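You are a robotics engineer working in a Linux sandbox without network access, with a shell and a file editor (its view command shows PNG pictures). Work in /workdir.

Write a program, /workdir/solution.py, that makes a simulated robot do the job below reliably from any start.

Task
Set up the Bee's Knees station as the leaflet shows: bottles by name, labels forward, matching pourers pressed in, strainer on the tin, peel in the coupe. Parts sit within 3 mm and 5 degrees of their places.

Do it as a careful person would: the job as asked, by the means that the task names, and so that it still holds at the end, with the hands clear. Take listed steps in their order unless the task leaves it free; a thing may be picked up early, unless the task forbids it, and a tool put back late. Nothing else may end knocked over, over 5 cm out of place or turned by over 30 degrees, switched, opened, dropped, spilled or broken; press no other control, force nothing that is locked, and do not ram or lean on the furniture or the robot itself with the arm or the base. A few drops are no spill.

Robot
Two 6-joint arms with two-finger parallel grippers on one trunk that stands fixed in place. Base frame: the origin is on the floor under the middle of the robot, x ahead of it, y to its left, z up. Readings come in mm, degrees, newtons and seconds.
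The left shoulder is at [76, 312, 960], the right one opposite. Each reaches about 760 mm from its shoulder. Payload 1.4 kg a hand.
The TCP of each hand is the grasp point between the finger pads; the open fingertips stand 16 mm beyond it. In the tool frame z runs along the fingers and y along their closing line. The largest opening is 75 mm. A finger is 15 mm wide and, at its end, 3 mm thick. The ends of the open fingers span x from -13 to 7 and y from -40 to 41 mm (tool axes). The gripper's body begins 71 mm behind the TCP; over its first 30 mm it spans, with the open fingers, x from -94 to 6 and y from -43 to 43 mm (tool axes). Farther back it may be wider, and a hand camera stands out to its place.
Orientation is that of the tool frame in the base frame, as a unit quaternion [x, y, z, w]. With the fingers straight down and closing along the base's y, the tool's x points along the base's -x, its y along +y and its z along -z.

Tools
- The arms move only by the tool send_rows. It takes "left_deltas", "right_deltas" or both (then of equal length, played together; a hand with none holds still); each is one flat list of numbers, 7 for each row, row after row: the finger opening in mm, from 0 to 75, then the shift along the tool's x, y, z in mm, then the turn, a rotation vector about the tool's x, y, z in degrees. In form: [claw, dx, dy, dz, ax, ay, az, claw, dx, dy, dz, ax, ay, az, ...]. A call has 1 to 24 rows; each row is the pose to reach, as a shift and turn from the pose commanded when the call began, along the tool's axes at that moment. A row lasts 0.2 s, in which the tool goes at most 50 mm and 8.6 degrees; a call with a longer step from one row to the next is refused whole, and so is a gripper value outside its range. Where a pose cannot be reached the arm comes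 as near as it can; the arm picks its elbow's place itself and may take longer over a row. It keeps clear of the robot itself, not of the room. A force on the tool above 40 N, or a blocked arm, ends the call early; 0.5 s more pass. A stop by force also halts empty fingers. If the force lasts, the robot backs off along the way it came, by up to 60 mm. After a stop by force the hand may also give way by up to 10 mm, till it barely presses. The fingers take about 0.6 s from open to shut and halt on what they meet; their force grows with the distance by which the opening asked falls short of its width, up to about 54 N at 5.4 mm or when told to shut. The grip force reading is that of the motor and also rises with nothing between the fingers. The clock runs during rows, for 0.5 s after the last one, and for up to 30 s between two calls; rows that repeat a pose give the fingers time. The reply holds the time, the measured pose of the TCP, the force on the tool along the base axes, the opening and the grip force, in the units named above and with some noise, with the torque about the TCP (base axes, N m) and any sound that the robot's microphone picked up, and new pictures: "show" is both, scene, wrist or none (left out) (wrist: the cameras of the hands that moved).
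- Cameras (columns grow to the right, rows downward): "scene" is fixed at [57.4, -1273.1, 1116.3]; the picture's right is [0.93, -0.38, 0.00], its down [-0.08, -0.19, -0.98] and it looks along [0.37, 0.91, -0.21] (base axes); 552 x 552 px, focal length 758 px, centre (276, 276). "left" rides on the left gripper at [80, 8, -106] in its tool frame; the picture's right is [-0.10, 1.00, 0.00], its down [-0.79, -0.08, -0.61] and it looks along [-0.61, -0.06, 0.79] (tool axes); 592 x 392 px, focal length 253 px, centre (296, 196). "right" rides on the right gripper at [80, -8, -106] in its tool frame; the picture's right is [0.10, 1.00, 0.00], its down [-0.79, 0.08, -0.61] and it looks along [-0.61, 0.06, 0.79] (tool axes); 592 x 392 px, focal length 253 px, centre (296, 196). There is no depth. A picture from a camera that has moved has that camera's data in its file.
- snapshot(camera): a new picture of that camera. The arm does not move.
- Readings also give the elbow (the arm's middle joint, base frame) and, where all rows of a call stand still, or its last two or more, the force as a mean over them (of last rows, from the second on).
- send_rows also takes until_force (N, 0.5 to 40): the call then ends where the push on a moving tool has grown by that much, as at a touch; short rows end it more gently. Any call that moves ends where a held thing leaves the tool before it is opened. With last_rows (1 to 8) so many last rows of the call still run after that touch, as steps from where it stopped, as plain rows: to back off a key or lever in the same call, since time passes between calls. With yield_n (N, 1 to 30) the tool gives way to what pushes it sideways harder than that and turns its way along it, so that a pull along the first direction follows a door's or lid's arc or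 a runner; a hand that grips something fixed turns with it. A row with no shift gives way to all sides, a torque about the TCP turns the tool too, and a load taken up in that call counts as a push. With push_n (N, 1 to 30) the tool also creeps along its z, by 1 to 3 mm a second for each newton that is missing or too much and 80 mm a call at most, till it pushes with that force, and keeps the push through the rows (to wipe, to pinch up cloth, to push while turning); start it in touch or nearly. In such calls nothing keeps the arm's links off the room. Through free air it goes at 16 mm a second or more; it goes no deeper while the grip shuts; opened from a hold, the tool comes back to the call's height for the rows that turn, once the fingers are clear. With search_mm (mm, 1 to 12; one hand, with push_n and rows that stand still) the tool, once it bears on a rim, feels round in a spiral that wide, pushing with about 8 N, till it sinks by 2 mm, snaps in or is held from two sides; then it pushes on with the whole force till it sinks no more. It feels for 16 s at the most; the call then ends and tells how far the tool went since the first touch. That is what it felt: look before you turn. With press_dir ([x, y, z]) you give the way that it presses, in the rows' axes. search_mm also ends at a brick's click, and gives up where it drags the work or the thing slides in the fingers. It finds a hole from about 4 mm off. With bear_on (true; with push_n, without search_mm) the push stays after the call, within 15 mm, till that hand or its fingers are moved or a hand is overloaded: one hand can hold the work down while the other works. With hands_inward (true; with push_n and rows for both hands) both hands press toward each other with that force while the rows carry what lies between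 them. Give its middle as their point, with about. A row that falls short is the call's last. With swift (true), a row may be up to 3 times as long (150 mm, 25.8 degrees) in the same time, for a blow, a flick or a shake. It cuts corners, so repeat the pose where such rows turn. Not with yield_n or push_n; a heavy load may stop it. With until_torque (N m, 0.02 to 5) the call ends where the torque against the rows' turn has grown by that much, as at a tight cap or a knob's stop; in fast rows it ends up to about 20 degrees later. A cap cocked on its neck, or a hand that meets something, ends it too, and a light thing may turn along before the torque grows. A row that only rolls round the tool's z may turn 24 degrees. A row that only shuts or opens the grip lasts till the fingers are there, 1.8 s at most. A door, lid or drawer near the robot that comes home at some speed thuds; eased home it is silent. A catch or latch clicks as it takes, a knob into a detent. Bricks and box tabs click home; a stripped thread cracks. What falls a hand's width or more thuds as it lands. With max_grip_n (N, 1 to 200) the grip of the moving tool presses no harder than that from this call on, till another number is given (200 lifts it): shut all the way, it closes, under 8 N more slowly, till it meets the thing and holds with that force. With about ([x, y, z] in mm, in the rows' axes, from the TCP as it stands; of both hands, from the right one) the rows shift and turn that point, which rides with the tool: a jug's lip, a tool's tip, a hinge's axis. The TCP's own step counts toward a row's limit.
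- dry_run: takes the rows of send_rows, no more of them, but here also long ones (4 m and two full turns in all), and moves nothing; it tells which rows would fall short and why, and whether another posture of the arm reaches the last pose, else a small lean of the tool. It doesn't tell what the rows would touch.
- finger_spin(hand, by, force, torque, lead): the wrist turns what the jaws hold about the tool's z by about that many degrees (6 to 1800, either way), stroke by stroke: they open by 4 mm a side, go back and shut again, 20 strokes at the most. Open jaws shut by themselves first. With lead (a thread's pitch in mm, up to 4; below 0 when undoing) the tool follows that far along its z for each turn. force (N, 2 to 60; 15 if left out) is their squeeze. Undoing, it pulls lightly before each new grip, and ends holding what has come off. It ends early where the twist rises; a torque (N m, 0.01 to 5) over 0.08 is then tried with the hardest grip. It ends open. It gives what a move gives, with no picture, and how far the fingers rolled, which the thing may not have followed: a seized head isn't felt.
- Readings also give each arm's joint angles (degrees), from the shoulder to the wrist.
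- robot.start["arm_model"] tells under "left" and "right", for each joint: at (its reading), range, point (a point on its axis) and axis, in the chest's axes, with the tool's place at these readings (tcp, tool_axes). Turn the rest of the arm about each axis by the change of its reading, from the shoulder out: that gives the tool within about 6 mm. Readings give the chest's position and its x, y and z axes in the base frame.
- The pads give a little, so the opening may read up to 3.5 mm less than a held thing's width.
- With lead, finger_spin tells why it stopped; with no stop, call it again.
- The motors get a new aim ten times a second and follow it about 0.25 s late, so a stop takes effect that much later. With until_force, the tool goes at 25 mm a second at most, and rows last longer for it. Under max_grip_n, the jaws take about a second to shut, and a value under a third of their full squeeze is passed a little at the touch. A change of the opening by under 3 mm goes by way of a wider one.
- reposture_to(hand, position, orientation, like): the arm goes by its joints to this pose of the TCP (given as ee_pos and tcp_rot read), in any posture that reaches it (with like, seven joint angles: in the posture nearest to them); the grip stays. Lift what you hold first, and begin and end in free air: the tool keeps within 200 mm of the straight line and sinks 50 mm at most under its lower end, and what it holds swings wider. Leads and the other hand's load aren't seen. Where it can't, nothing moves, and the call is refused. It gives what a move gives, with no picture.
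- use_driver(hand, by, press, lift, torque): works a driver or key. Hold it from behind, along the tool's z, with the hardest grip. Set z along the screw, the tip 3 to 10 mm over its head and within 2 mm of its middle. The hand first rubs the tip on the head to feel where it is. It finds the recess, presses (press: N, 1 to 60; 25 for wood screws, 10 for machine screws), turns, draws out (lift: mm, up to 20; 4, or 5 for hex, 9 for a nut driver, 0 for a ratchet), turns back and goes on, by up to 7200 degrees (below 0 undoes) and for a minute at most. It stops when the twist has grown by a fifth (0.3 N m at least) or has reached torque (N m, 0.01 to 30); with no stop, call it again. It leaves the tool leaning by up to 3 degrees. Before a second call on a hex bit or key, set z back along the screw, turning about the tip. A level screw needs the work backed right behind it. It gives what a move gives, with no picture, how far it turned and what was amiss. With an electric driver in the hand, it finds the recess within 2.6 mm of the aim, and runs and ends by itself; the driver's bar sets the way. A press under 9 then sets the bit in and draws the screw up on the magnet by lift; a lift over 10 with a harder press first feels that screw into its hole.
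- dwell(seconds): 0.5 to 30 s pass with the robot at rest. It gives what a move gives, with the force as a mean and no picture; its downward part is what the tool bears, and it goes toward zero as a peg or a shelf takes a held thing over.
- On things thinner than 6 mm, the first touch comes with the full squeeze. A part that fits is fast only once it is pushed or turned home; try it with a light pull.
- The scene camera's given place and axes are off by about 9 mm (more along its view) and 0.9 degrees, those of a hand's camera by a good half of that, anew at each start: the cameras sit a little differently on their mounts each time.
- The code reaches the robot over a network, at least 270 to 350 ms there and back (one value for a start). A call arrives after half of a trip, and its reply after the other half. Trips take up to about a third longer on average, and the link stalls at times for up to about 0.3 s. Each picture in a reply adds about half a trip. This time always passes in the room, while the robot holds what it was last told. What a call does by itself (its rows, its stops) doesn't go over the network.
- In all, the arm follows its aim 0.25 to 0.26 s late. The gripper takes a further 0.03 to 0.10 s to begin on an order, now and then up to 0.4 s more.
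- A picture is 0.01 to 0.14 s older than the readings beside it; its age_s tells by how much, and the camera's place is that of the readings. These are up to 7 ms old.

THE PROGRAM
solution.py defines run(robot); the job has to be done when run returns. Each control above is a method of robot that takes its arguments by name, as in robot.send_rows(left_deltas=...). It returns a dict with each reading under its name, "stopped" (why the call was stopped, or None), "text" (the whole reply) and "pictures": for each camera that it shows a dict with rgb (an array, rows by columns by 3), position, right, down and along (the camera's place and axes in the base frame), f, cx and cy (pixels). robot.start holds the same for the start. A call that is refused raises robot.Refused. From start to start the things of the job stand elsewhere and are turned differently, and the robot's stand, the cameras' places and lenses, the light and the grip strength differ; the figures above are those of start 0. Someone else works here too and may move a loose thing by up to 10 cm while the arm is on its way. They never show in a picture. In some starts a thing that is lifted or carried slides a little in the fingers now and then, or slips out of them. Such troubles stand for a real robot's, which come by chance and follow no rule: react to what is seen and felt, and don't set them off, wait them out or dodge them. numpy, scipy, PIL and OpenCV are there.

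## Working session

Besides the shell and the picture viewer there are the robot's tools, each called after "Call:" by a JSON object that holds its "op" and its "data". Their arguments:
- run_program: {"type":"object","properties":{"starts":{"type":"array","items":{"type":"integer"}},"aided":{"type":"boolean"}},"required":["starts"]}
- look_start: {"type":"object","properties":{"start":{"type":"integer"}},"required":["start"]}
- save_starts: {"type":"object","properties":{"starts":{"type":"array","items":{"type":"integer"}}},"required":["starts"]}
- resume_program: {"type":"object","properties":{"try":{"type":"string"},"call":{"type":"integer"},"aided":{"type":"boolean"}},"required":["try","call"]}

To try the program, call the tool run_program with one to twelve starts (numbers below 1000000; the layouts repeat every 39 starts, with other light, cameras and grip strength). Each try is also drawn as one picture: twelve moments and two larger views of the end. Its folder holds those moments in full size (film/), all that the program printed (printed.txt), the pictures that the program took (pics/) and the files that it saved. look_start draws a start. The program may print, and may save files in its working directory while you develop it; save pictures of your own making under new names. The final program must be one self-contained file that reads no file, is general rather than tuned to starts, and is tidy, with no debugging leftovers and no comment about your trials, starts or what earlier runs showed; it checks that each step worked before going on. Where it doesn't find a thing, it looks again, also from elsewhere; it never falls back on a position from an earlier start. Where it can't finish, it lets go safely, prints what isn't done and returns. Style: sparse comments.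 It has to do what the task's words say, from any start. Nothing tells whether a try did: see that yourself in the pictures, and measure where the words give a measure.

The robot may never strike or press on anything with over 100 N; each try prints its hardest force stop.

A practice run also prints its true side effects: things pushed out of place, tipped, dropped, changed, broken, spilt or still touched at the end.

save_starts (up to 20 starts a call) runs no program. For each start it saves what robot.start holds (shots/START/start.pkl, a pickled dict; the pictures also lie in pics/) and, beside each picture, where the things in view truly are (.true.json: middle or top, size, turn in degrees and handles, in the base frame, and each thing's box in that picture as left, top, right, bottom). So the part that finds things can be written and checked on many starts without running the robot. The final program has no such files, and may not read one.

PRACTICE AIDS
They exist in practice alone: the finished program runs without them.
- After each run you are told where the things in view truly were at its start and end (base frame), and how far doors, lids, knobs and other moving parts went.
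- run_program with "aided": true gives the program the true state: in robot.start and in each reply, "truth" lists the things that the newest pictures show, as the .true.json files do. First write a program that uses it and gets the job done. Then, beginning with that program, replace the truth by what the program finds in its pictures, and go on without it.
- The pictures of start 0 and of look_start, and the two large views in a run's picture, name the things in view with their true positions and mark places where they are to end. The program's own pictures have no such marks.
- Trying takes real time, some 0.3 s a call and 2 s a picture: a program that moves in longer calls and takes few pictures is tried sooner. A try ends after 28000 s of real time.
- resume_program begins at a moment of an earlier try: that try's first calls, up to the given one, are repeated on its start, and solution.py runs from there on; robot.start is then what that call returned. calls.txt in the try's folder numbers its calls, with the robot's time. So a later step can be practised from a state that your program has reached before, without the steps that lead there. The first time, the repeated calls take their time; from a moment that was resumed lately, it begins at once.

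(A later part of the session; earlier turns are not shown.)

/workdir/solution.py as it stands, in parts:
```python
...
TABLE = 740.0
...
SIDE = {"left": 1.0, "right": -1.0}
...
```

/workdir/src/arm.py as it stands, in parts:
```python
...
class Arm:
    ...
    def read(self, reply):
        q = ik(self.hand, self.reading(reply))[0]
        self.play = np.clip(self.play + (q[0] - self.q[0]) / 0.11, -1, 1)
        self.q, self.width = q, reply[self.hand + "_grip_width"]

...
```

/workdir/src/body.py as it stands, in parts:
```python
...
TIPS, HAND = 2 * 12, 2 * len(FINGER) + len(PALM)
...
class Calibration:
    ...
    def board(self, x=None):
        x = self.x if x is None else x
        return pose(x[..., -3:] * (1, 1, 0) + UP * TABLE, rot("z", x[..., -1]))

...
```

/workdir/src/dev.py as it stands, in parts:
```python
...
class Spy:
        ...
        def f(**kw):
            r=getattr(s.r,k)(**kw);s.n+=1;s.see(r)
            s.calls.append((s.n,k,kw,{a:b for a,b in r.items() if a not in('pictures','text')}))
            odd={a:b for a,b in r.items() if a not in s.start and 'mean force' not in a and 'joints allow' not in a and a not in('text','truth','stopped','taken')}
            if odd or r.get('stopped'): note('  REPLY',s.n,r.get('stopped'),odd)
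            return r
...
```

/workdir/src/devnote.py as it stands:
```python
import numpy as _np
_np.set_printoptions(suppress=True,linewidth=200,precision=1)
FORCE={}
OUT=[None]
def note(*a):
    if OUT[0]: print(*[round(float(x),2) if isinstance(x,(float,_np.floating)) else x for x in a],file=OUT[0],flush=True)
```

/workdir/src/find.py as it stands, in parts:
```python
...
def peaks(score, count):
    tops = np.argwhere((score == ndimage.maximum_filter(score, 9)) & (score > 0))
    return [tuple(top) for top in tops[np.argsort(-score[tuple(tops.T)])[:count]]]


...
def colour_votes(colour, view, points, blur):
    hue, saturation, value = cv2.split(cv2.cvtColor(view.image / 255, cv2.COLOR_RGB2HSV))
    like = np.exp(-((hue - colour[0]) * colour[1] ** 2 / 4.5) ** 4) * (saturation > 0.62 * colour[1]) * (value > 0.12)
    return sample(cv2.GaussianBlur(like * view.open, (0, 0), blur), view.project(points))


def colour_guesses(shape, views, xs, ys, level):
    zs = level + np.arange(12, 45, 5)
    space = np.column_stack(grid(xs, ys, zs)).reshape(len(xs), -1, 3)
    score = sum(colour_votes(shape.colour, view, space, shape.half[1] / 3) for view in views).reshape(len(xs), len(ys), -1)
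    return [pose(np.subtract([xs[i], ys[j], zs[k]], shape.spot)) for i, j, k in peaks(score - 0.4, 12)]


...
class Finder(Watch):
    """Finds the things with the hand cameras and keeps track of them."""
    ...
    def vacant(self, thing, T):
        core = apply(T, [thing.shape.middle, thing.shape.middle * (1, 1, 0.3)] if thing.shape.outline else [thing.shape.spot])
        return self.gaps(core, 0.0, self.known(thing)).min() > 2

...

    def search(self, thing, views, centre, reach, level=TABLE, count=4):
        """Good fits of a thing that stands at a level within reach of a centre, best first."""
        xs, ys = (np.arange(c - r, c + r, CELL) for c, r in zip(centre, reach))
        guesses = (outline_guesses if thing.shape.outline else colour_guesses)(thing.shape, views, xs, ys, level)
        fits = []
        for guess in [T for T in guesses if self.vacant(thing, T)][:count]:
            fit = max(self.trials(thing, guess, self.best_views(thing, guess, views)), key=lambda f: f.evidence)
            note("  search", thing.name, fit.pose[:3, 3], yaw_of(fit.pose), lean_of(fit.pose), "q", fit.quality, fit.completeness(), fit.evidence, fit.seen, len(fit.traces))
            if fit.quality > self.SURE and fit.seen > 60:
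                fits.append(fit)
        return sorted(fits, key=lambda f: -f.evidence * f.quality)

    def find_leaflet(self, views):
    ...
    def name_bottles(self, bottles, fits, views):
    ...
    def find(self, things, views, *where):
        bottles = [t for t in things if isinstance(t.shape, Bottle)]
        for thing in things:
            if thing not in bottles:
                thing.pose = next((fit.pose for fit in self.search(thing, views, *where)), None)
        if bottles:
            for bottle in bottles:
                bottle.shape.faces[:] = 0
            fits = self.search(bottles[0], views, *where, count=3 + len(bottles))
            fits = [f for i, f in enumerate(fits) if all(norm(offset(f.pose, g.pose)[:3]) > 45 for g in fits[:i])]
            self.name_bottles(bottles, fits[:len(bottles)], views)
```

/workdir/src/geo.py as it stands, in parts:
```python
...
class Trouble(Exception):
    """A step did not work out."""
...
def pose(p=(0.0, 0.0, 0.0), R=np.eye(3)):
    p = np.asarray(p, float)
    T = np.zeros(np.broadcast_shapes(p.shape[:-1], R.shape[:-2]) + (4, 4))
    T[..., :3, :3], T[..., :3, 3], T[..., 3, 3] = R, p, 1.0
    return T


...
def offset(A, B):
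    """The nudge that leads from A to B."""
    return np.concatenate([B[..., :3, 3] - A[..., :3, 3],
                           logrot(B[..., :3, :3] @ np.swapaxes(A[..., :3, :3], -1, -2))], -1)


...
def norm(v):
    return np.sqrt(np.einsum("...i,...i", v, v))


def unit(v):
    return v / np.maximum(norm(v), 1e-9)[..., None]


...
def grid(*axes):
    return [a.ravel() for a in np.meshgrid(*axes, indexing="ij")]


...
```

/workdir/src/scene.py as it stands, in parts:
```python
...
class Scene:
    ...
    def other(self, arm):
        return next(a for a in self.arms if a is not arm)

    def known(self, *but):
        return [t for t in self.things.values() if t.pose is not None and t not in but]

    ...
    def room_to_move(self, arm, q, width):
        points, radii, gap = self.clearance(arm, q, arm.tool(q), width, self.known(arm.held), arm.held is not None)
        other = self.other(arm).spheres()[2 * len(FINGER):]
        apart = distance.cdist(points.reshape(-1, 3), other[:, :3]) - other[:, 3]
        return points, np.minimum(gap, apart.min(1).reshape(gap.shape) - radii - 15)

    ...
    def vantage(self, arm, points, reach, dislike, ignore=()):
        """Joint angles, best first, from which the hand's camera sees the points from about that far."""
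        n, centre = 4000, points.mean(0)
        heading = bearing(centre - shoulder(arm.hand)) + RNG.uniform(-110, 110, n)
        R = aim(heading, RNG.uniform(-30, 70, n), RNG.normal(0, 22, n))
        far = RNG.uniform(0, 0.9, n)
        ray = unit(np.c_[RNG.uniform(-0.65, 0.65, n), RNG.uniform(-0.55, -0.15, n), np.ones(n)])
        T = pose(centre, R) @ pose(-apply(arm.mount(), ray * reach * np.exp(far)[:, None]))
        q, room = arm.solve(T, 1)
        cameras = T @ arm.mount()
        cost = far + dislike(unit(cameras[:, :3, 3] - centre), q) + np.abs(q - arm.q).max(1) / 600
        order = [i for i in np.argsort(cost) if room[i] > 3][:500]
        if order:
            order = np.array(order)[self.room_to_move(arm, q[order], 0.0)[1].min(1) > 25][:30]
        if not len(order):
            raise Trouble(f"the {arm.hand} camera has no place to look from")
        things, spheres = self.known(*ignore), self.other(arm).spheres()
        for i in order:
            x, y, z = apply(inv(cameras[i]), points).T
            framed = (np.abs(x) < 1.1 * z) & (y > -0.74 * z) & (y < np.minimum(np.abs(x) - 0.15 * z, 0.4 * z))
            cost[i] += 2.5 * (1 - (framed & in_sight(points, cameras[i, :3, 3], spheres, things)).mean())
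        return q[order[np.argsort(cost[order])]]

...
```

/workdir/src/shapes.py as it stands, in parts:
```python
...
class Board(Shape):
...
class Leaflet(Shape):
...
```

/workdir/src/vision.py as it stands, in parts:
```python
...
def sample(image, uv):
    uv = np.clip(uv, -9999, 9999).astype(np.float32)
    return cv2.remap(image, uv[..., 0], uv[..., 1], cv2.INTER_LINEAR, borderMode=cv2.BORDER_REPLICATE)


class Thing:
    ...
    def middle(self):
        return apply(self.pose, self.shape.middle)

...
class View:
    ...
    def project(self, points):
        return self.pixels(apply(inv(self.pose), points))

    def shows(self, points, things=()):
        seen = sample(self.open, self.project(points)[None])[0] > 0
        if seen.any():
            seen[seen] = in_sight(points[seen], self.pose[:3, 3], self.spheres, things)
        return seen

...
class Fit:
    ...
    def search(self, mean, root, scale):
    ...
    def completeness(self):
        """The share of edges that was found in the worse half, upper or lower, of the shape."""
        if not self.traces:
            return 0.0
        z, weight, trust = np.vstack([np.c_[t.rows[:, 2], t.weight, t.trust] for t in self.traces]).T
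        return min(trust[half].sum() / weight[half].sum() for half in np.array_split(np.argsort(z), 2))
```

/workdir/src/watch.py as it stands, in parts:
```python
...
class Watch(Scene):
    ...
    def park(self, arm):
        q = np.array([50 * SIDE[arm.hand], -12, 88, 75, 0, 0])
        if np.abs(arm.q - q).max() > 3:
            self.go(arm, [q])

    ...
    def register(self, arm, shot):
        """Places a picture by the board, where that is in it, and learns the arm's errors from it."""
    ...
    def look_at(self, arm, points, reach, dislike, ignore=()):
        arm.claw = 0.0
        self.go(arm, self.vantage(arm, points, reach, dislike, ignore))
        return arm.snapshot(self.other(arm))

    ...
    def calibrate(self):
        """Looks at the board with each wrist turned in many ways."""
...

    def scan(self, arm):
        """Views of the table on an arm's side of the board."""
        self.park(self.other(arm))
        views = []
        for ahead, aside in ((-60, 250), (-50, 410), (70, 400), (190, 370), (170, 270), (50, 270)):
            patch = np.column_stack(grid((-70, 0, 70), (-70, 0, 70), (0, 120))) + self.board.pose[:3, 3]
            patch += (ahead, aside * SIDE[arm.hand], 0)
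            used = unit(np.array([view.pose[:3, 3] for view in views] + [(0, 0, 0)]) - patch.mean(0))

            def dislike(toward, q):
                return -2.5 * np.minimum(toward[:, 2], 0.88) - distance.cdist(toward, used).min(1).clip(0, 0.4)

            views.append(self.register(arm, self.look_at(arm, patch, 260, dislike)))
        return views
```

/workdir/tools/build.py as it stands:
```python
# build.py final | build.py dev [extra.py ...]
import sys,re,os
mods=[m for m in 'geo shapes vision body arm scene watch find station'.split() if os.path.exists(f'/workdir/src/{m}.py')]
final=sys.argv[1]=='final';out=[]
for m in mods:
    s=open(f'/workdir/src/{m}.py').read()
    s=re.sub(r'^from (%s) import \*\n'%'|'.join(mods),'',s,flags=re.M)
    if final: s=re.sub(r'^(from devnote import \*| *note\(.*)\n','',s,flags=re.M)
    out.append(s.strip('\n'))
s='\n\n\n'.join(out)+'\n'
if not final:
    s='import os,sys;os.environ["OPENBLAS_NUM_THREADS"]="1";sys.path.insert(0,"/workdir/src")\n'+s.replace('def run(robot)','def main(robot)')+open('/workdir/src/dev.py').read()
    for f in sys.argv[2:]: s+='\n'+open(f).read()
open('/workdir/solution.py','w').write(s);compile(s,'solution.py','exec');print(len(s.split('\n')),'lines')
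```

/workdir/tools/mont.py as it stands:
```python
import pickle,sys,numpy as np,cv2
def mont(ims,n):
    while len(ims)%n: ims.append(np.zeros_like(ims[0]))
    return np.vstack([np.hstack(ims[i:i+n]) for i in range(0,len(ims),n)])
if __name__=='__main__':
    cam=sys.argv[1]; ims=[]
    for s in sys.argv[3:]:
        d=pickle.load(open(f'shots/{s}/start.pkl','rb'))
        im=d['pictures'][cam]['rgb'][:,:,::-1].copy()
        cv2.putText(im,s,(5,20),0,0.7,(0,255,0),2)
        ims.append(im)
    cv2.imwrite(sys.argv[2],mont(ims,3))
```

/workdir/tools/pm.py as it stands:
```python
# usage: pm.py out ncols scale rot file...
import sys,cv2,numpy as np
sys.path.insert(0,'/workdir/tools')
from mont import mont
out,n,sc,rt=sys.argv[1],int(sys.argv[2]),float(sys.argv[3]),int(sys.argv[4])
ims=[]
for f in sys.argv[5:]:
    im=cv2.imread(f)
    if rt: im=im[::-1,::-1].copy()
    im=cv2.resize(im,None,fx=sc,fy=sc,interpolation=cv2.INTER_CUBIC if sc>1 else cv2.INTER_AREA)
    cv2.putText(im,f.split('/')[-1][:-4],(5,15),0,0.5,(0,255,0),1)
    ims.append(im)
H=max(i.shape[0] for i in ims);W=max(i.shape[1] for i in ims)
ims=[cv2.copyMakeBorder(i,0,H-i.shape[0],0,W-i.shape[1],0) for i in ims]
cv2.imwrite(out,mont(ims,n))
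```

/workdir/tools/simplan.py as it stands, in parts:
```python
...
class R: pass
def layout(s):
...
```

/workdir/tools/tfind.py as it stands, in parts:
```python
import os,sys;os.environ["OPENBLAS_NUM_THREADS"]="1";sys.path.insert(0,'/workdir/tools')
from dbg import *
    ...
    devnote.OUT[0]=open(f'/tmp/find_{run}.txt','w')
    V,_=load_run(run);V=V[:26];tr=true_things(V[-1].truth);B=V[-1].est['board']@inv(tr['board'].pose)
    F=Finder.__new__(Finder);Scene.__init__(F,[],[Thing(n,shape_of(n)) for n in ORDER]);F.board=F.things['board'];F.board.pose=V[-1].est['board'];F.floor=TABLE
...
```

```bash
cd /workdir && cat > tools/ed.py <<'EOF'
class Ed:
    def __init__(s,m): s.f=m if '/' in m else f'/workdir/src/{m}.py';s.s=open(s.f).read()
    def __enter__(s): return s
    def __call__(s,a,b):
        assert s.s.count(a)==1,(s.s.count(a),a)
        s.s=s.s.replace(a,b)
    def span(s,a,b,new):
        i=s.s.index(a);j=s.s.index(b,i+1) if b else len(s.s);s.s=s.s[:i]+new+s.s[j:]
    def __exit__(s,t,*a):
        if t is None: open(s.f,'w').write(s.s)
EOF
cat > /tmp/e.py <<'EOF'
import sys;sys.path.insert(0,'/workdir/tools')
from ed import Ed
with Ed('find') as e:
    e("thing.shape.middle * (1, 1, 0.3)]","(0, 0, 6)]")
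    e("    return sample(cv2.GaussianBlur(like * view.open, (0, 0), blur), view.project(points))","    blob = cv2.GaussianBlur(like, (0, 0), blur) - cv2.blur(like, (int(16 * blur),) * 2)\n    return sample(blob * view.open, view.project(points))")
    e("peaks(score - 0.4, 12)","peaks(score - 0.3, 30)")
    e("""            if fit.quality > self.SURE and fit.seen > 60:
                fits.append(fit)
""","""            if fit.quality > self.SURE and len(fit.traces) > 1 and all(norm(offset(fit.pose, f.pose)[:3]) > 45 for f in fits):
                fits.append(fit)
            if sum(f.completeness() > self.SURE and len(f.traces) > 2 for f in fits) >= count:
                break
""")
    e("if self.vacant(thing, T)][:count]:","if self.vacant(thing, T)][:count + 3]:")
    e("level=TABLE, count=4):","level=TABLE, count=1):")
    e("key=lambda f: -f.evidence * f.quality)","key=lambda f: -f.evidence * f.quality)[:count]")
    e.span("            fits = self.search(bottles[0]",None,"            self.name_bottles(bottles, self.search(bottles[0], views, *where, count=len(bottles)), views)\n")
with Ed('watch') as e:
    e.span("    def scan(self, arm):",None,'''    def scan(self, arm, cells, count):
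        """Views that between them show each of some points from several sides."""
        self.park(self.other(arm))
        views, seen, apart = [], np.zeros(len(cells)), distance.cdist(cells[:, :2], cells[:, :2])
        for _ in range(count):
            nearness = np.exp(-(apart / 90) ** 2)
            patch = apart[(nearness @ 0.5 ** seen / nearness.sum(1) ** 0.5).argmax()] < 130
            used = unit(np.array([view.pose[:3, 3] for view in views] + [(0, 0, 0)]) - cells[patch].mean(0))

            def dislike(toward, q):
                return -2.5 * np.minimum(toward[:, 2], 0.85) - distance.cdist(toward, used).min(1).clip(0, 0.5)

            views.append(self.register(arm, self.look_at(arm, cells[patch], 250, dislike)))
            seen += 0.3 * patch + views[-1].shows(cells, self.known()) * (norm(cells - views[-1].pose[:3, 3]) < 480)
        return views
''')
with Ed('scene') as e:
    e("[1].min(1) > 25][:30]","[1].min(1) > 25][:60]")
with Ed('find') as e:
    e.s+='''
    def missing(self):
        return [thing for thing in self.things.values() if thing.pose is None]

    def survey(self):
        """Looks over the table on both sides of the board till nothing is missing."""
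        views, centre = [], self.board.pose[:3, 3]
        for _ in range(3):
            for arm in self.arms[::-1]:
                cells = grid(np.arange(-150, 271, 70), np.arange(190, 481, 70) * SIDE[arm.hand], (10, 130))
                views = views[-24:] + self.scan(arm, centre + np.column_stack(cells), 8)
            self.find(self.missing(), views, centre + (50, 0, 0), (320, 600))
            if not self.missing():
                self.floor = TABLE
                return
        raise Trouble(f"the {self.missing()[0].name} is not to be found")
'''
EOF
python /tmp/e.py; cat > src/x_scan.py <<'EOF'
def main(robot):
    w=Finder(robot,[Thing('board',Board()),Thing('leaflet',Leaflet())])
    w.find_leaflet(w.calibrate())
    for arm in w.arms[::-1]:
        cells = grid(np.arange(-150, 271, 70), np.arange(190, 481, 70) * SIDE[arm.hand], (10, 130))
        w.scan(arm, w.board.pose[:3,3] + np.column_stack(cells), 8)
EOF
python tools/build.py dev src/x_scan.py; sed -i 's/V=V\[:26\]/V=V[:30]/' tools/tfind.py
```

```text
1592 lines
```

Call:
{"op": "run_program", "data": {"starts": [9,10,16,19,21,26], "aided": true}}

```text
start 9: the program ran to its end; ended at 8 s after 4 calls; force stops 0; side effects: none; picture: runs/015_start9/film.png
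truly, at the start (base frame, mm): station board middle [360.0, -59.0, 752.0], turned -92.0 degrees; gin service bottle middle [531.0, 286.0, 825.0], turned 66.0 degrees; lemon service bottle middle [284.0, 258.0, 825.0], turned 1.0 degrees; honey service bottle middle [394.0, 197.0, 825.0], turned -66.0 degrees; gold shaking tin middle [517.0, -418.0, 800.0], turned -89.0 degrees; gold strainer middle [368.0, -354.0, 746.0], turned 178.0 degrees; gold jigger middle [305.0, 155.0, 786.0], turned 60.0 degrees; service coupe middle [305.0, 384.0, 799.0], turned 9.0 degrees; lemon peel curl middle [384.0, -482.0, 752.0], turned -79.0 degrees; green pourer middle [350.0, -259.0, 788.0], turned -90.0 degrees; yellow pourer middle [208.0, -210.0, 782.0], turned -134.0 degrees; orange pourer middle [420.0, -259.0, 788.0], turned -90.0 degrees; pourer holder middle [350.0, -260.0, 752.0], turned -90.0 degrees; station leaflet middle [584.0, -50.0, 873.0], turned -90.0 degrees
truly, at the end (base frame, mm): station board middle [360.0, -59.0, 752.0], turned -92.0 degrees; gin service bottle middle [531.0, 286.0, 825.0], turned 66.0 degrees; lemon service bottle middle [284.0, 258.0, 825.0], turned 1.0 degrees; honey service bottle middle [394.0, 197.0, 825.0], turned -66.0 degrees; gold shaking tin middle [517.0, -418.0, 800.0], turned -89.0 degrees; gold strainer middle [368.0, -354.0, 746.0], turned 178.0 degrees; gold jigger middle [305.0, 155.0, 786.0], turned 60.0 degrees; service coupe middle [305.0, 384.0, 799.0], turned 9.0 degrees; lemon peel curl middle [384.0, -482.0, 752.0], turned -79.0 degrees; green pourer middle [350.0, -259.0, 788.0], turned -90.0 degrees; yellow pourer middle [208.0, -210.0, 782.0], turned -134.0 degrees; orange pourer middle [420.0, -259.0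, 788.0], turned -90.0 degrees; station leaflet middle [584.0, -50.0, 873.0], turned -90.0 degrees; peel dish middle [386.0, -481.0, 744.0], turned -99.0 degrees; cobbler cap middle [280.0, -780.0, 752.0], turned -90.0 degrees
.pose, corners), 260, dislike, [self.board])
  File "solution.py", line 1291, in look_at
    self.go(arm, self.vantage(arm, points, reach, dislike, ignore))
                 ~~~~~~~~~~~~^^^^^^^^^^^^^^^^^^^^^^^^^^^^^^^^^^^^^
  File "solution.py", line 1150, in vantage
    raise Trouble(f"the {arm.hand} camera has no place to look from")
<run_path>.Trouble: the left camera has no place to look from

real 4 cpu 1 calls 4 pics 0

start 10: the program ran to its end; ended at 7 s after 4 calls; force stops 0; side effects: none; picture: runs/015_start10/film.png
truly, at the start (base frame, mm): station board middle [385.0, -43.0, 752.0], turned -92.0 degrees; gin service bottle middle [519.0, 215.0, 825.0], turned -83.0 degrees; lemon service bottle middle [500.0, 383.0, 825.0], turned 98.0 degrees; honey service bottle middle [431.0, 195.0, 825.0], turned -67.0 degrees; gold shaking tin middle [514.0, -346.0, 800.0], turned 11.0 degrees; gold strainer middle [362.0, -361.0, 746.0], turned -177.0 degrees; gold jigger middle [469.0, 304.0, 786.0], turned 167.0 degrees; service coupe middle [334.0, 338.0, 799.0], turned -106.0 degrees; lemon peel curl middle [323.0, -465.0, 752.0], turned -54.0 degrees; green pourer middle [400.0, -259.0, 788.0], turned -90.0 degrees; yellow pourer middle [288.0, -250.0, 782.0], turned 153.0 degrees; orange pourer middle [539.0, -246.0, 770.0], turned -49.0 degrees; peel dish middle [324.0, -464.0, 744.0], turned -74.0 degrees; pourer holder middle [400.0, -260.0, 752.0], turned -90.0 degrees; cobbler cap middle [330.0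, -780.0, 752.0], turned -90.0 degrees; station leaflet middle [634.0, -50.0, 873.0], turned -90.0 degrees
truly, at the end (base frame, mm): station board middle [385.0, -43.0, 752.0], turned -92.0 degrees; gin service bottle middle [519.0, 215.0, 825.0], turned -83.0 degrees; lemon service bottle middle [500.0, 383.0, 825.0], turned 98.0 degrees; honey service bottle middle [431.0, 195.0, 825.0], turned -67.0 degrees; gold shaking tin middle [514.0, -346.0, 800.0], turned 11.0 degrees; gold strainer middle [362.0, -361.0, 746.0], turned -177.0 degrees; gold jigger middle [469.0, 304.0, 786.0], turned 167.0 degrees; service coupe middle [334.0, 338.0, 799.0], turned -106.0 degrees; lemon peel curl middle [323.0, -465.0, 752.0], turned -54.0 degrees; green pourer middle [400.0, -259.0, 788.0], turned -90.0 degrees; yellow pourer middle [288.0, -250.0, 782.0], turned 153.0 degrees; orange pourer middle [539.0, -246.0, 770.0], turned -49.0 degrees; station leaflet middle [634.0, -50.0, 873.0], turned -90.0 degrees; peel dish middle [324.0, -464.0, 744.0], turned -74.0 degrees
.pose, corners), 260, dislike, [self.board])
  File "solution.py", line 1291, in look_at
    self.go(arm, self.vantage(arm, points, reach, dislike, ignore))
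                 ~~~~~~~~~~~~^^^^^^^^^^^^^^^^^^^^^^^^^^^^^^^^^^^^^
  File "solution.py", line 1150, in vantage
    raise Trouble(f"the {arm.hand} camera has no place to look from")
<run_path>.Trouble: the left camera has no place to look from

real 3 cpu 0 calls 4 pics 0

start 16: the program ran to its end; ended at 7 s after 4 calls; force stops 0; side effects: none; picture: runs/015_start16/film.png
truly, at the start (base frame, mm): station board middle [514.0, -53.0, 752.0], turned -93.0 degrees; gin service bottle middle [608.0, 249.0, 825.0], turned -62.0 degrees; lemon service bottle middle [707.0, 367.0, 825.0], turned -35.0 degrees; honey service bottle middle [453.0, 150.0, 825.0], turned -1.0 degrees; gold shaking tin middle [682.0, -373.0, 800.0], turned 17.0 degrees; gold strainer middle [542.0, -384.0, 746.0], turned 93.0 degrees; gold jigger middle [404.0, 271.0, 786.0], turned 92.0 degrees; service coupe middle [533.0, 383.0, 799.0], turned -100.0 degrees; lemon peel curl middle [402.0, -467.0, 752.0], turned -71.0 degrees; green pourer middle [472.0, -262.0, 788.0], turned -87.0 degrees; yellow pourer middle [402.0, -266.0, 788.0], turned -87.0 degrees; orange pourer middle [542.0, -257.0, 788.0], turned -87.0 degrees; peel dish middle [404.0, -467.0, 744.0], turned -91.0 degrees; pourer holder middle [472.0, -262.0, 752.0], turned -87.0 degrees; cobbler cap middle [430.0, -780.0, 752.0], turned -90.0 degrees
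truly, at the end (base frame, mm): station board middle [514.0, -53.0, 752.0], turned -93.0 degrees; gin service bottle middle [608.0, 249.0, 825.0], turned -62.0 degrees; lemon service bottle middle [707.0, 367.0, 825.0], turned -35.0 degrees; honey service bottle middle [453.0, 150.0, 825.0], turned -1.0 degrees; gold shaking tin middle [682.0, -373.0, 800.0], turned 17.0 degrees; gold strainer middle [542.0, -384.0, 746.0], turned 93.0 degrees; gold jigger middle [404.0, 271.0, 786.0], turned 92.0 degrees; service coupe middle [533.0, 383.0, 799.0], turned -100.0 degrees; lemon peel curl middle [402.0, -467.0, 752.0], turned -71.0 degrees; green pourer middle [472.0, -262.0, 788.0], turned -87.0 degrees; yellow pourer middle [402.0, -266.0, 788.0], turned -87.0 degrees; orange pourer middle [542.0, -257.0, 788.0], turned -87.0 degrees; peel dish middle [404.0, -467.0, 744.0], turned -91.0 degrees; station leaflet middle [734.0, -50.0, 873.0], turned -90.0 degrees
.pose, corners), 260, dislike, [self.board])
  File "solution.py", line 1291, in look_at
    self.go(arm, self.vantage(arm, points, reach, dislike, ignore))
                 ~~~~~~~~~~~~^^^^^^^^^^^^^^^^^^^^^^^^^^^^^^^^^^^^^
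  File "solution.py", line 1150, in vantage
    raise Trouble(f"the {arm.hand} camera has no place to look from")
<run_path>.Trouble: the left camera has no place to look from

real 3 cpu 0 calls 4 pics 0

start 19: the program ran to its end; ended at 8 s after 4 calls; force stops 0; side effects: none; picture: runs/015_start19/film.png
truly, at the start (base frame, mm): station board middle [458.0, 17.0, 752.0], turned -91.0 degrees; gin service bottle middle [591.0, 279.0, 825.0], turned -9.0 degrees; lemon service bottle middle [582.0, 377.0, 825.0], turned -44.0 degrees; honey service bottle middle [466.0, 267.0, 825.0], turned -90.0 degrees; gold shaking tin middle [646.0, -331.0, 800.0], turned 131.0 degrees; gold strainer middle [395.0, -311.0, 746.0], turned 0.0 degrees; gold jigger middle [368.0, 223.0, 786.0], turned 35.0 degrees; service coupe middle [391.0, 384.0, 799.0], turned -107.0 degrees; green pourer middle [450.0, -209.0, 788.0], turned -90.0 degrees; yellow pourer middle [334.0, -196.0, 782.0], turned 13.0 degrees; orange pourer middle [583.0, -232.0, 754.0], turned 54.0 degrees; pourer holder middle [450.0, -210.0, 752.0], turned -90.0 degrees; station leaflet middle [684.0, 0.0, 873.0], turned -90.0 degrees; peel dish middle [382.0, -449.0, 744.0], turned -107.0 degrees
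truly, at the end (base frame, mm): station board middle [458.0, 17.0, 752.0], turned -91.0 degrees; gin service bottle middle [591.0, 279.0, 825.0], turned -9.0 degrees; lemon service bottle middle [582.0, 377.0, 825.0], turned -44.0 degrees; honey service bottle middle [466.0, 267.0, 825.0], turned -90.0 degrees; gold shaking tin middle [646.0, -331.0, 800.0], turned 131.0 degrees; gold strainer middle [395.0, -311.0, 746.0], turned 0.0 degrees; gold jigger middle [368.0, 223.0, 786.0], turned 35.0 degrees; service coupe middle [391.0, 384.0, 799.0], turned -107.0 degrees; green pourer middle [450.0, -209.0, 788.0], turned -90.0 degrees; yellow pourer middle [334.0, -196.0, 782.0], turned 13.0 degrees; orange pourer middle [583.0, -232.0, 754.0], turned 54.0 degrees; station leaflet middle [684.0, 0.0, 873.0], turned -90.0 degrees; peel dish middle [382.0, -449.0, 744.0], turned -107.0 degrees; pourer holder middle [450.0, -210.0, 752.0], turned -90.0 degrees; cobbler cap middle [380.0, -730.0, 752.0], turned -90.0 degrees
.pose, corners), 260, dislike, [self.board])
  File "solution.py", line 1291, in look_at
    self.go(arm, self.vantage(arm, points, reach, dislike, ignore))
                 ~~~~~~~~~~~~^^^^^^^^^^^^^^^^^^^^^^^^^^^^^^^^^^^^^
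  File "solution.py", line 1150, in vantage
    raise Trouble(f"the {arm.hand} camera has no place to look from")
<run_path>.Trouble: the left camera has no place to look from

real 4 cpu 1 calls 4 pics 0

start 21: the program ran to its end; ended at 9 s after 4 calls; force stops 0; side effects: none; picture: runs/015_start21/film.png
truly, at the start (base frame, mm): station board middle [447.0, -49.0, 752.0], turned -88.0 degrees; gin service bottle middle [670.0, 179.0, 825.0], turned 42.0 degrees; lemon service bottle middle [565.0, 304.0, 825.0], turned 70.0 degrees; honey service bottle middle [483.0, 155.0, 825.0], turned 169.0 degrees; gold shaking tin middle [586.0, -403.0, 800.0], turned -112.0 degrees; gold strainer middle [411.0, -412.0, 746.0], turned 179.0 degrees; gold jigger middle [408.0, 180.0, 786.0], turned -82.0 degrees; service coupe middle [456.0, 288.0, 799.0], turned -13.0 degrees; lemon peel curl middle [472.0, -554.0, 752.0], turned -41.0 degrees; green pourer middle [450.0, -309.0, 788.0], turned -90.0 degrees; yellow pourer middle [321.0, -305.0, 782.0], turned -48.0 degrees; orange pourer middle [520.0, -309.0, 788.0], turned -90.0 degrees; sugar lump middle [380.0, 543.0, 752.0], turned -75.0 degrees; sugar dish middle [380.0, 560.0, 744.0], turned -90.0 degrees; sugar lump middle [380.0, 577.0, 752.0], turned -105.0 degrees; pourer holder middle [450.0, -310.0, 752.0], turned -90.0 degrees
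truly, at the end (base frame, mm): station board middle [447.0, -49.0, 752.0], turned -88.0 degrees; gin service bottle middle [670.0, 179.0, 825.0], turned 42.0 degrees; lemon service bottle middle [565.0, 304.0, 825.0], turned 70.0 degrees; honey service bottle middle [483.0, 155.0, 825.0], turned 169.0 degrees; gold shaking tin middle [586.0, -403.0, 800.0], turned -112.0 degrees; gold strainer middle [411.0, -412.0, 746.0], turned 179.0 degrees; gold jigger middle [408.0, 180.0, 786.0], turned -82.0 degrees; service coupe middle [456.0, 288.0, 799.0], turned -13.0 degrees; lemon peel curl middle [472.0, -554.0, 752.0], turned -41.0 degrees; green pourer middle [450.0, -309.0, 788.0], turned -90.0 degrees; yellow pourer middle [321.0, -305.0, 782.0], turned -48.0 degrees; orange pourer middle [520.0, -309.0, 788.0], turned -90.0 degrees; station leaflet middle [684.0, -100.0, 873.0], turned -90.0 degrees; peel dish middle [473.0, -552.0, 744.0], turned -61.0 degrees
.pose, corners), 260, dislike, [self.board])
  File "solution.py", line 1291, in look_at
    self.go(arm, self.vantage(arm, points, reach, dislike, ignore))
                 ~~~~~~~~~~~~^^^^^^^^^^^^^^^^^^^^^^^^^^^^^^^^^^^^^
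  File "solution.py", line 1150, in vantage
    raise Trouble(f"the {arm.hand} camera has no place to look from")
<run_path>.Trouble: the left camera has no place to look from

real 3 cpu 0 calls 4 pics 0

start 26: the program ran to its end; ended at 8 s after 4 calls; force stops 0; side effects: none; picture: runs/015_start26/film.png
truly, at the start (base frame, mm): station board middle [380.0, -47.0, 752.0], turned -86.0 degrees; gin service bottle middle [545.0, 206.0, 825.0], turned -97.0 degrees; lemon service bottle middle [453.0, 325.0, 825.0], turned 2.0 degrees; honey service bottle middle [388.0, 176.0, 825.0], turned -96.0 degrees; gold shaking tin middle [637.0, -445.0, 800.0], turned -13.0 degrees; gold strainer middle [377.0, -365.0, 746.0], turned -180.0 degrees; gold jigger middle [372.0, 252.0, 786.0], turned -82.0 degrees; service coupe middle [335.0, 392.0, 799.0], turned 110.0 degrees; lemon peel curl middle [391.0, -464.0, 752.0], turned -62.0 degrees; green pourer middle [400.0, -259.0, 788.0], turned -90.0 degrees; yellow pourer middle [283.0, -266.0, 782.0], turned 23.0 degrees; orange pourer middle [481.0, -373.0, 754.0], turned 2.0 degrees; pourer holder middle [400.0, -260.0, 752.0], turned -90.0 degrees; station leaflet middle [614.0, -49.0, 873.0], turned -90.0 degrees; peel dish middle [393.0, -463.0, 744.0], turned -82.0 degrees
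truly, at the end (base frame, mm): station board middle [380.0, -47.0, 752.0], turned -86.0 degrees; gin service bottle middle [545.0, 206.0, 825.0], turned -97.0 degrees; lemon service bottle middle [453.0, 325.0, 825.0], turned 2.0 degrees; honey service bottle middle [388.0, 176.0, 825.0], turned -96.0 degrees; gold shaking tin middle [637.0, -445.0, 800.0], turned -13.0 degrees; gold strainer middle [377.0, -365.0, 746.0], turned -180.0 degrees; gold jigger middle [372.0, 252.0, 786.0], turned -82.0 degrees; service coupe middle [335.0, 392.0, 799.0], turned 110.0 degrees; lemon peel curl middle [391.0, -464.0, 752.0], turned -62.0 degrees; green pourer middle [400.0, -259.0, 788.0], turned -90.0 degrees; yellow pourer middle [283.0, -266.0, 782.0], turned 23.0 degrees; orange pourer middle [481.0, -373.0, 754.0], turned 2.0 degrees; station leaflet middle [614.0, -49.0, 873.0], turned -90.0 degrees; peel dish middle [393.0, -463.0, 744.0], turned -82.0 degrees
.pose, corners), 260, dislike, [self.board])
  File "solution.py", line 1291, in look_at
    self.go(arm, self.vantage(arm, points, reach, dislike, ignore))
                 ~~~~~~~~~~~~^^^^^^^^^^^^^^^^^^^^^^^^^^^^^^^^^^^^^
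  File "solution.py", line 1150, in vantage
    raise Trouble(f"the {arm.hand} camera has no place to look from")
<run_path>.Trouble: the left camera has no place to look from

real 4 cpu 1 calls 4 pics 0
```

```bash
cd /workdir && (python tools/tfind.py 015_start{9,10,16} > /tmp/a.txt 2>&1 & python tools/tfind.py 015_start{19,21,26} > /tmp/b.txt 2>&1; wait); cat /tmp/a.txt /tmp/b.txt
```

```text
Traceback (most recent call last):
  File "/workdir/tools/tfind.py", line 10, in <module>
    V,_=load_run(run);V=V[:30];tr=true_things(V[-1].truth);B=V[-1].est['board']@inv(tr['board'].pose)
                                              ~^^^^
IndexError: list index out of range
Traceback (most recent call last):
  File "/workdir/tools/tfind.py", line 10, in <module>
    V,_=load_run(run);V=V[:30];tr=true_things(V[-1].truth);B=V[-1].est['board']@inv(tr['board'].pose)
                                              ~^^^^
IndexError: list index out of range
```

```bash
cd /workdir && cat runs/015_start9/notes.txt | head -5; python - <<'EOF'
import sys;sys.path.insert(0,'/workdir/tools')
from simplan import *
from find import *
r=R();r.start=pickle.load(open(f'/workdir/shots/9/start.pkl','rb'));th=layout(9)
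w=Finder(r,[th['board'],Thing('leaflet',Leaflet())]);a=w.arms[0]
print(w.room_to_move(a,a.q[None],0.)[1],a.calibration.x[:26])
print(len(w.vantage(a,th['board'].middle()[None],260,lambda t,q:0)))
EOF
grep -n "MEAN =\|SIGMA =" -A1 src/body.py
```

```text
  route right 24 2 1
  route left 24 2 1
Traceback (most recent call last):
  File "solution.py", line 1580, in run
    try: main(spy)
[[ 33.36  33.35  33.38  33.37  33.4   33.38  38.37  38.35  38.39  38.37  38.42  38.4   40.    40.    40.    40.    40.    40.    40.    40.    40.    40.    40.    40.    40.    40.    40.    40.
   40.    40.    40.    40.    40.    40.    40.    40.    40.    40.    40.    40.    40.    40.    40.    40.    40.    40.    40.    40.    40.    40.    40.    40.    40.    40.    40.    40.
   40.    40.    40.    40.    40.    40.    40.    40.    40.    40.    40.    40.    40.    40.    40.    40.    40.    40.    40.    40.    40.    40.    40.    40.    40.    40.   -72.   -12.  ]] [ 0.    0.    0.    0.    0.    0.    0.    0.3   0.    0.3   0.    0.    0.    0.04  0.07  0.35  1.3   0.    0.35  0.11  0.    0.   -1.5   0.   -1.    0.  ]
43:    MEAN = np.r_[[0] * 6, 0, 0.3, 0, 0.3, 0, 0, 0, 0.04, 0.07, 0.35, 1.3, 0, 0.35, 0.11, 0, 0, -1.5, 0, -1.0, 0]
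44:    SIGMA = np.r_[4, 4, 9, [0.55] * 3, 0.6, 0.6, 0.8, 2, 1.8, 2.8, 0.001, 0.03, 0.06, 0.15, 0.4, 0.001,
45-                  0.4, 0.04, 8, 4, 4, 0.3, 0.4, 0.2]Traceback (most recent call last):
  File "<stdin>", line 7, in <module>
  File "/workdir/src/scene.py", line 115, in vantage
    raise Trouble(f"the {arm.hand} camera has no place to look from")
geo.Trouble: the left camera has no place to look from
```

```bash
cd /workdir && python - <<'EOF'
import sys;sys.path.insert(0,'/workdir/tools')
from ed import Ed
with Ed('scene') as e:
    e.span("        outer, upper_arm =","        if carrying:","        upper_arm = list(zip(np.moveaxis(points, -2, 0), radii))[-6:]\n        points, radii = points[..., :-6, :], radii[:-6]\n        outer = np.arange(len(radii)) < HAND + 5\n")
    e("""        for k in upper_arm:
            trunk = np.minimum(trunk, norm(points - points[..., k, None, :]) - radii[k])""","""        for centre, radius in upper_arm:
            trunk = np.minimum(trunk, norm(points - centre[..., None, :]) - radius)""")
EOF
python tools/build.py dev src/x_scan.py; python tools/simplan.py 5 18 21 12
```

```text
1594 lines
5 2 gib:L55 leb:L45R45 hob:L45R55 grp:R50 yep:R40 orp:FAIL ti:R58 st:R0R30 ji:R45 co:L45 pe:R20
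18 1 gib:FAIL leb:L45L45 hob:L45 grp:L40 yep:L40 orp:R50 ti:R65 st:R15L30 ji:L65 co:L15 pe:R20
21 2 gib:FAIL leb:L45L45 hob:L45R55 grp:R40 yep:R30 orp:R40 ti:R58 st:R15R30 ji:L15 co:L30 pe:R20
12 2 gib:L65L45 leb:L55 hob:L65 grp:R50 yep:R40 orp:R40 ti:R58 st:R15R15R45 ji:L30 co:L30 pe:R20
```

Call:
{"op": "run_program", "data": {"starts": [9,19], "aided": true}}

```text
start 9: the program ran to its end; ended at 213 s after 107 calls; force stops 0; side effects: none; picture: runs/016_start9/film.png
truly, at the start (base frame, mm): station board middle [360.0, -59.0, 752.0], turned -92.0 degrees; gin service bottle middle [531.0, 286.0, 825.0], turned 66.0 degrees; lemon service bottle middle [284.0, 258.0, 825.0], turned 1.0 degrees; honey service bottle middle [394.0, 197.0, 825.0], turned -66.0 degrees; gold shaking tin middle [517.0, -418.0, 800.0], turned -89.0 degrees; gold strainer middle [368.0, -354.0, 746.0], turned 178.0 degrees; gold jigger middle [305.0, 155.0, 786.0], turned 60.0 degrees; service coupe middle [305.0, 384.0, 799.0], turned 9.0 degrees; lemon peel curl middle [384.0, -482.0, 752.0], turned -79.0 degrees; green pourer middle [350.0, -259.0, 788.0], turned -90.0 degrees; yellow pourer middle [208.0, -210.0, 782.0], turned -134.0 degrees; orange pourer middle [420.0, -259.0, 788.0], turned -90.0 degrees; pourer holder middle [350.0, -260.0, 752.0], turned -90.0 degrees; station leaflet middle [584.0, -50.0, 873.0], turned -90.0 degrees
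truly, at the end (base frame, mm): station board middle [360.0, -59.0, 752.0], turned -92.0 degrees; gin service bottle middle [531.0, 286.0, 825.0], turned 66.0 degrees; lemon service bottle middle [284.0, 258.0, 825.0], turned 1.0 degrees; honey service bottle middle [394.0, 197.0, 825.0], turned -66.0 degrees; gold shaking tin middle [517.0, -418.0, 800.0], turned -89.0 degrees; gold strainer middle [368.0, -354.0, 746.0], turned 178.0 degrees; gold jigger middle [305.0, 155.0, 786.0], turned 60.0 degrees; service coupe middle [305.0, 384.0, 799.0], turned 9.0 degrees; lemon peel curl middle [384.0, -482.0, 752.0], turned -79.0 degrees; green pourer middle [350.0, -259.0, 788.0], turned -90.0 degrees; yellow pourer middle [208.0, -210.0, 782.0], turned -134.0 degrees; orange pourer middle [420.0, -259.0, 788.0], turned -90.0 degrees; ice guard middle [470.0, 660.0, 796.0], turned -90.0 degrees; peel dish middle [386.0, -481.0, 744.0], turned -99.0 degrees; sugar lump middle [280.0, 593.0, 752.0], turned -75.0 degrees; sugar dish middle [280.0, 610.0, 744.0], turned -90.0 degrees
real 109 cpu 8 calls 107 pics 30

start 19: the program ran to its end; ended at 207 s after 103 calls; force stops 0; side effects: none; picture: runs/016_start19/film.png
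truly, at the start (base frame, mm): station board middle [458.0, 17.0, 752.0], turned -91.0 degrees; gin service bottle middle [591.0, 279.0, 825.0], turned -9.0 degrees; lemon service bottle middle [582.0, 377.0, 825.0], turned -44.0 degrees; honey service bottle middle [466.0, 267.0, 825.0], turned -90.0 degrees; gold shaking tin middle [646.0, -331.0, 800.0], turned 131.0 degrees; gold strainer middle [395.0, -311.0, 746.0], turned 0.0 degrees; gold jigger middle [368.0, 223.0, 786.0], turned 35.0 degrees; service coupe middle [391.0, 384.0, 799.0], turned -107.0 degrees; green pourer middle [450.0, -209.0, 788.0], turned -90.0 degrees; yellow pourer middle [334.0, -196.0, 782.0], turned 13.0 degrees; orange pourer middle [583.0, -232.0, 754.0], turned 54.0 degrees; pourer holder middle [450.0, -210.0, 752.0], turned -90.0 degrees; station leaflet middle [684.0, 0.0, 873.0], turned -90.0 degrees; peel dish middle [382.0, -449.0, 744.0], turned -107.0 degrees
truly, at the end (base frame, mm): station board middle [458.0, 17.0, 752.0], turned -91.0 degrees; gin service bottle middle [591.0, 279.0, 825.0], turned -9.0 degrees; lemon service bottle middle [582.0, 377.0, 825.0], turned -44.0 degrees; honey service bottle middle [466.0, 267.0, 825.0], turned -90.0 degrees; gold shaking tin middle [646.0, -331.0, 800.0], turned 131.0 degrees; gold strainer middle [395.0, -311.0, 746.0], turned 0.0 degrees; gold jigger middle [368.0, 223.0, 786.0], turned 35.0 degrees; service coupe middle [391.0, 384.0, 799.0], turned -107.0 degrees; green pourer middle [450.0, -209.0, 788.0], turned -90.0 degrees; yellow pourer middle [334.0, -196.0, 782.0], turned 13.0 degrees; orange pourer middle [583.0, -232.0, 754.0], turned 54.0 degrees; station leaflet middle [684.0, 0.0, 873.0],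 turned -90.0 degrees; peel dish middle [382.0, -449.0, 744.0], turned -107.0 degrees; cobbler cap middle [380.0, -730.0, 752.0], turned -90.0 degrees
real 110 cpu 10 calls 103 pics 30
```

```bash
cd /workdir && (python tools/tfind.py 016_start9 > /tmp/a.txt 2>&1 & python tools/tfind.py 016_start19 > /tmp/b.txt 2>&1; wait); cat /tmp/a.txt /tmp/b.txt
```

```text
016_start9 0.9 38.0
    tin [-6.26  5.22  1.32] 0 0 
    strainer [-3.4   5.59  1.34] 0 0 
    dish [-3.77  6.42 -0.71] 0 0 
    gin bottle [-0.13 -7.26 -0.29] -5 0 [ 0. -1. -3.  0.]
    lemon bottle MISSING
    honey bottle [-0.07 -4.92 -0.07] 90 0 [ 0.   -1.   -2.82  0.  ]
    green pourer MISSING
    yellow pourer [ 193.23 -133.28   -9.44] -150 92 
    orange pourer [-2.04  2.32 -2.02] -6 2 
    peel [-3.44  7.14 -1.4 ] 1 0 
016_start19 1.4 23.7
    gin bottle [-1.71  0.77  0.13] -2 0 [ 0.  0. -2. -3.]
    lemon bottle [-3.83  1.33  0.61] 86 0 [ 0.  0. -3.  0.]
    honey bottle MISSING
    green pourer [ 1.28 -0.41  0.37] 6 1 
    yellow pourer [ 1.97 -0.88  0.61] 5 1 
    orange pourer [ 1.41  0.77 -2.35] 3 89 
```

```bash
cd /workdir && grep -h "bottle\|green\|yellow" /tmp/find_016_start9.txt /tmp/find_016_start19.txt;  python tools/pm.py v/a.png 4 0.75 1 $(ls runs/016_start9/view*.png | sort -V | tail -16)
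```

```text
  search green pourer [362.72  71.27 746.17] 52.02 33.15 q 0.15 0.1 36.45 295.5 4
  search green pourer [ 641.86 -652.24  754.2 ] -41.5 97.66 q 0.19 0.18 33.37 262.9 3
  search green pourer [ 528.13 -592.75  753.9 ] 71.46 103.09 q 0.18 0.08 44.84 263.4 3
  search green pourer [ 297.02 -638.77  747.68] -103.37 65.51 q 0.08 0.05 6.41 134.4 2
  search yellow pourer [ 362.35 -482.42  753.77] -79.09 90.26 q 0.11 0.07 33.98 367.2 4
  search yellow pourer [ 207.73 -207.48  742.67] -59.33 1.2 q 0.65 0.51 24.79 55.8 1
  search yellow pourer [ 294.64 -344.    757.93] -161.73 66.51 q 0.2 0.15 39.55 272.0 3
  search yellow pourer [ 359.1  -341.47  775.39] 77.34 91.87 q 0.28 0.21 38.79 268.4 3
  search gin bottle [389.14 202.31 739.93] 24.62 0.31 q 0.39 0.34 95.79 362.0 4
  search gin bottle [527.18 292.69 739.71] 61.99 0.38 q 0.5 0.45 107.33 305.0 4
  search gin bottle [ 586.01 -267.93  739.83] 5.59 0.17 q 0.11 0.07 17.29 241.0 3
  search gin bottle [ 261.26 -450.58  740.24] 33.56 0.18 q 0.09 0.03 13.18 222.4 3
  search gin bottle [ 368.02 -472.56  739.78] 5.08 0.24 q 0.13 0.09 22.27 275.8 4
  search gin bottle [ 272.26 -336.69  740.47] -3.35 0.18 q 0.12 0.06 12.81 187.2 2
  bottles [[0.05, 0.22, 0.15], [0.18, 0.21, 0.02]]
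  search green pourer [ 453.71 -210.52  746.85] -84.4 0.95 q 0.51 0.48 95.83 272.7 4
  search yellow pourer [ 338.63 -197.56  741.1 ] 17.59 1.47 q 0.59 0.58 90.75 220.2 3
  search gin bottle [595.58 277.79 740.13] -11.11 0.09 q 0.39 0.38 94.25 319.0 4
  search gin bottle [584.86 376.13 740.61] 41.89 0.35 q 0.43 0.4 87.28 263.2 3
  search gin bottle [ 702.84 -226.71  739.67] 58.32 0.07 q 0.08 0.03 14.21 249.0 4
  search gin bottle [ 467.43 -565.14  740.  ] -4.08 0.13 q 0.13 0.07 25.15 266.2 3
  search gin bottle [ 680.63 -226.04  740.06] 36.98 0.12 q 0.07 0.02 16.19 263.8 4
  search gin bottle [ 793.48 -409.78  740.24] -0.71 0.1 q 0.07 0.06 15.05 245.2 3
  bottles [[0.35, 0.11, 0.27], [0.02, 0.26, 0.2]]
```

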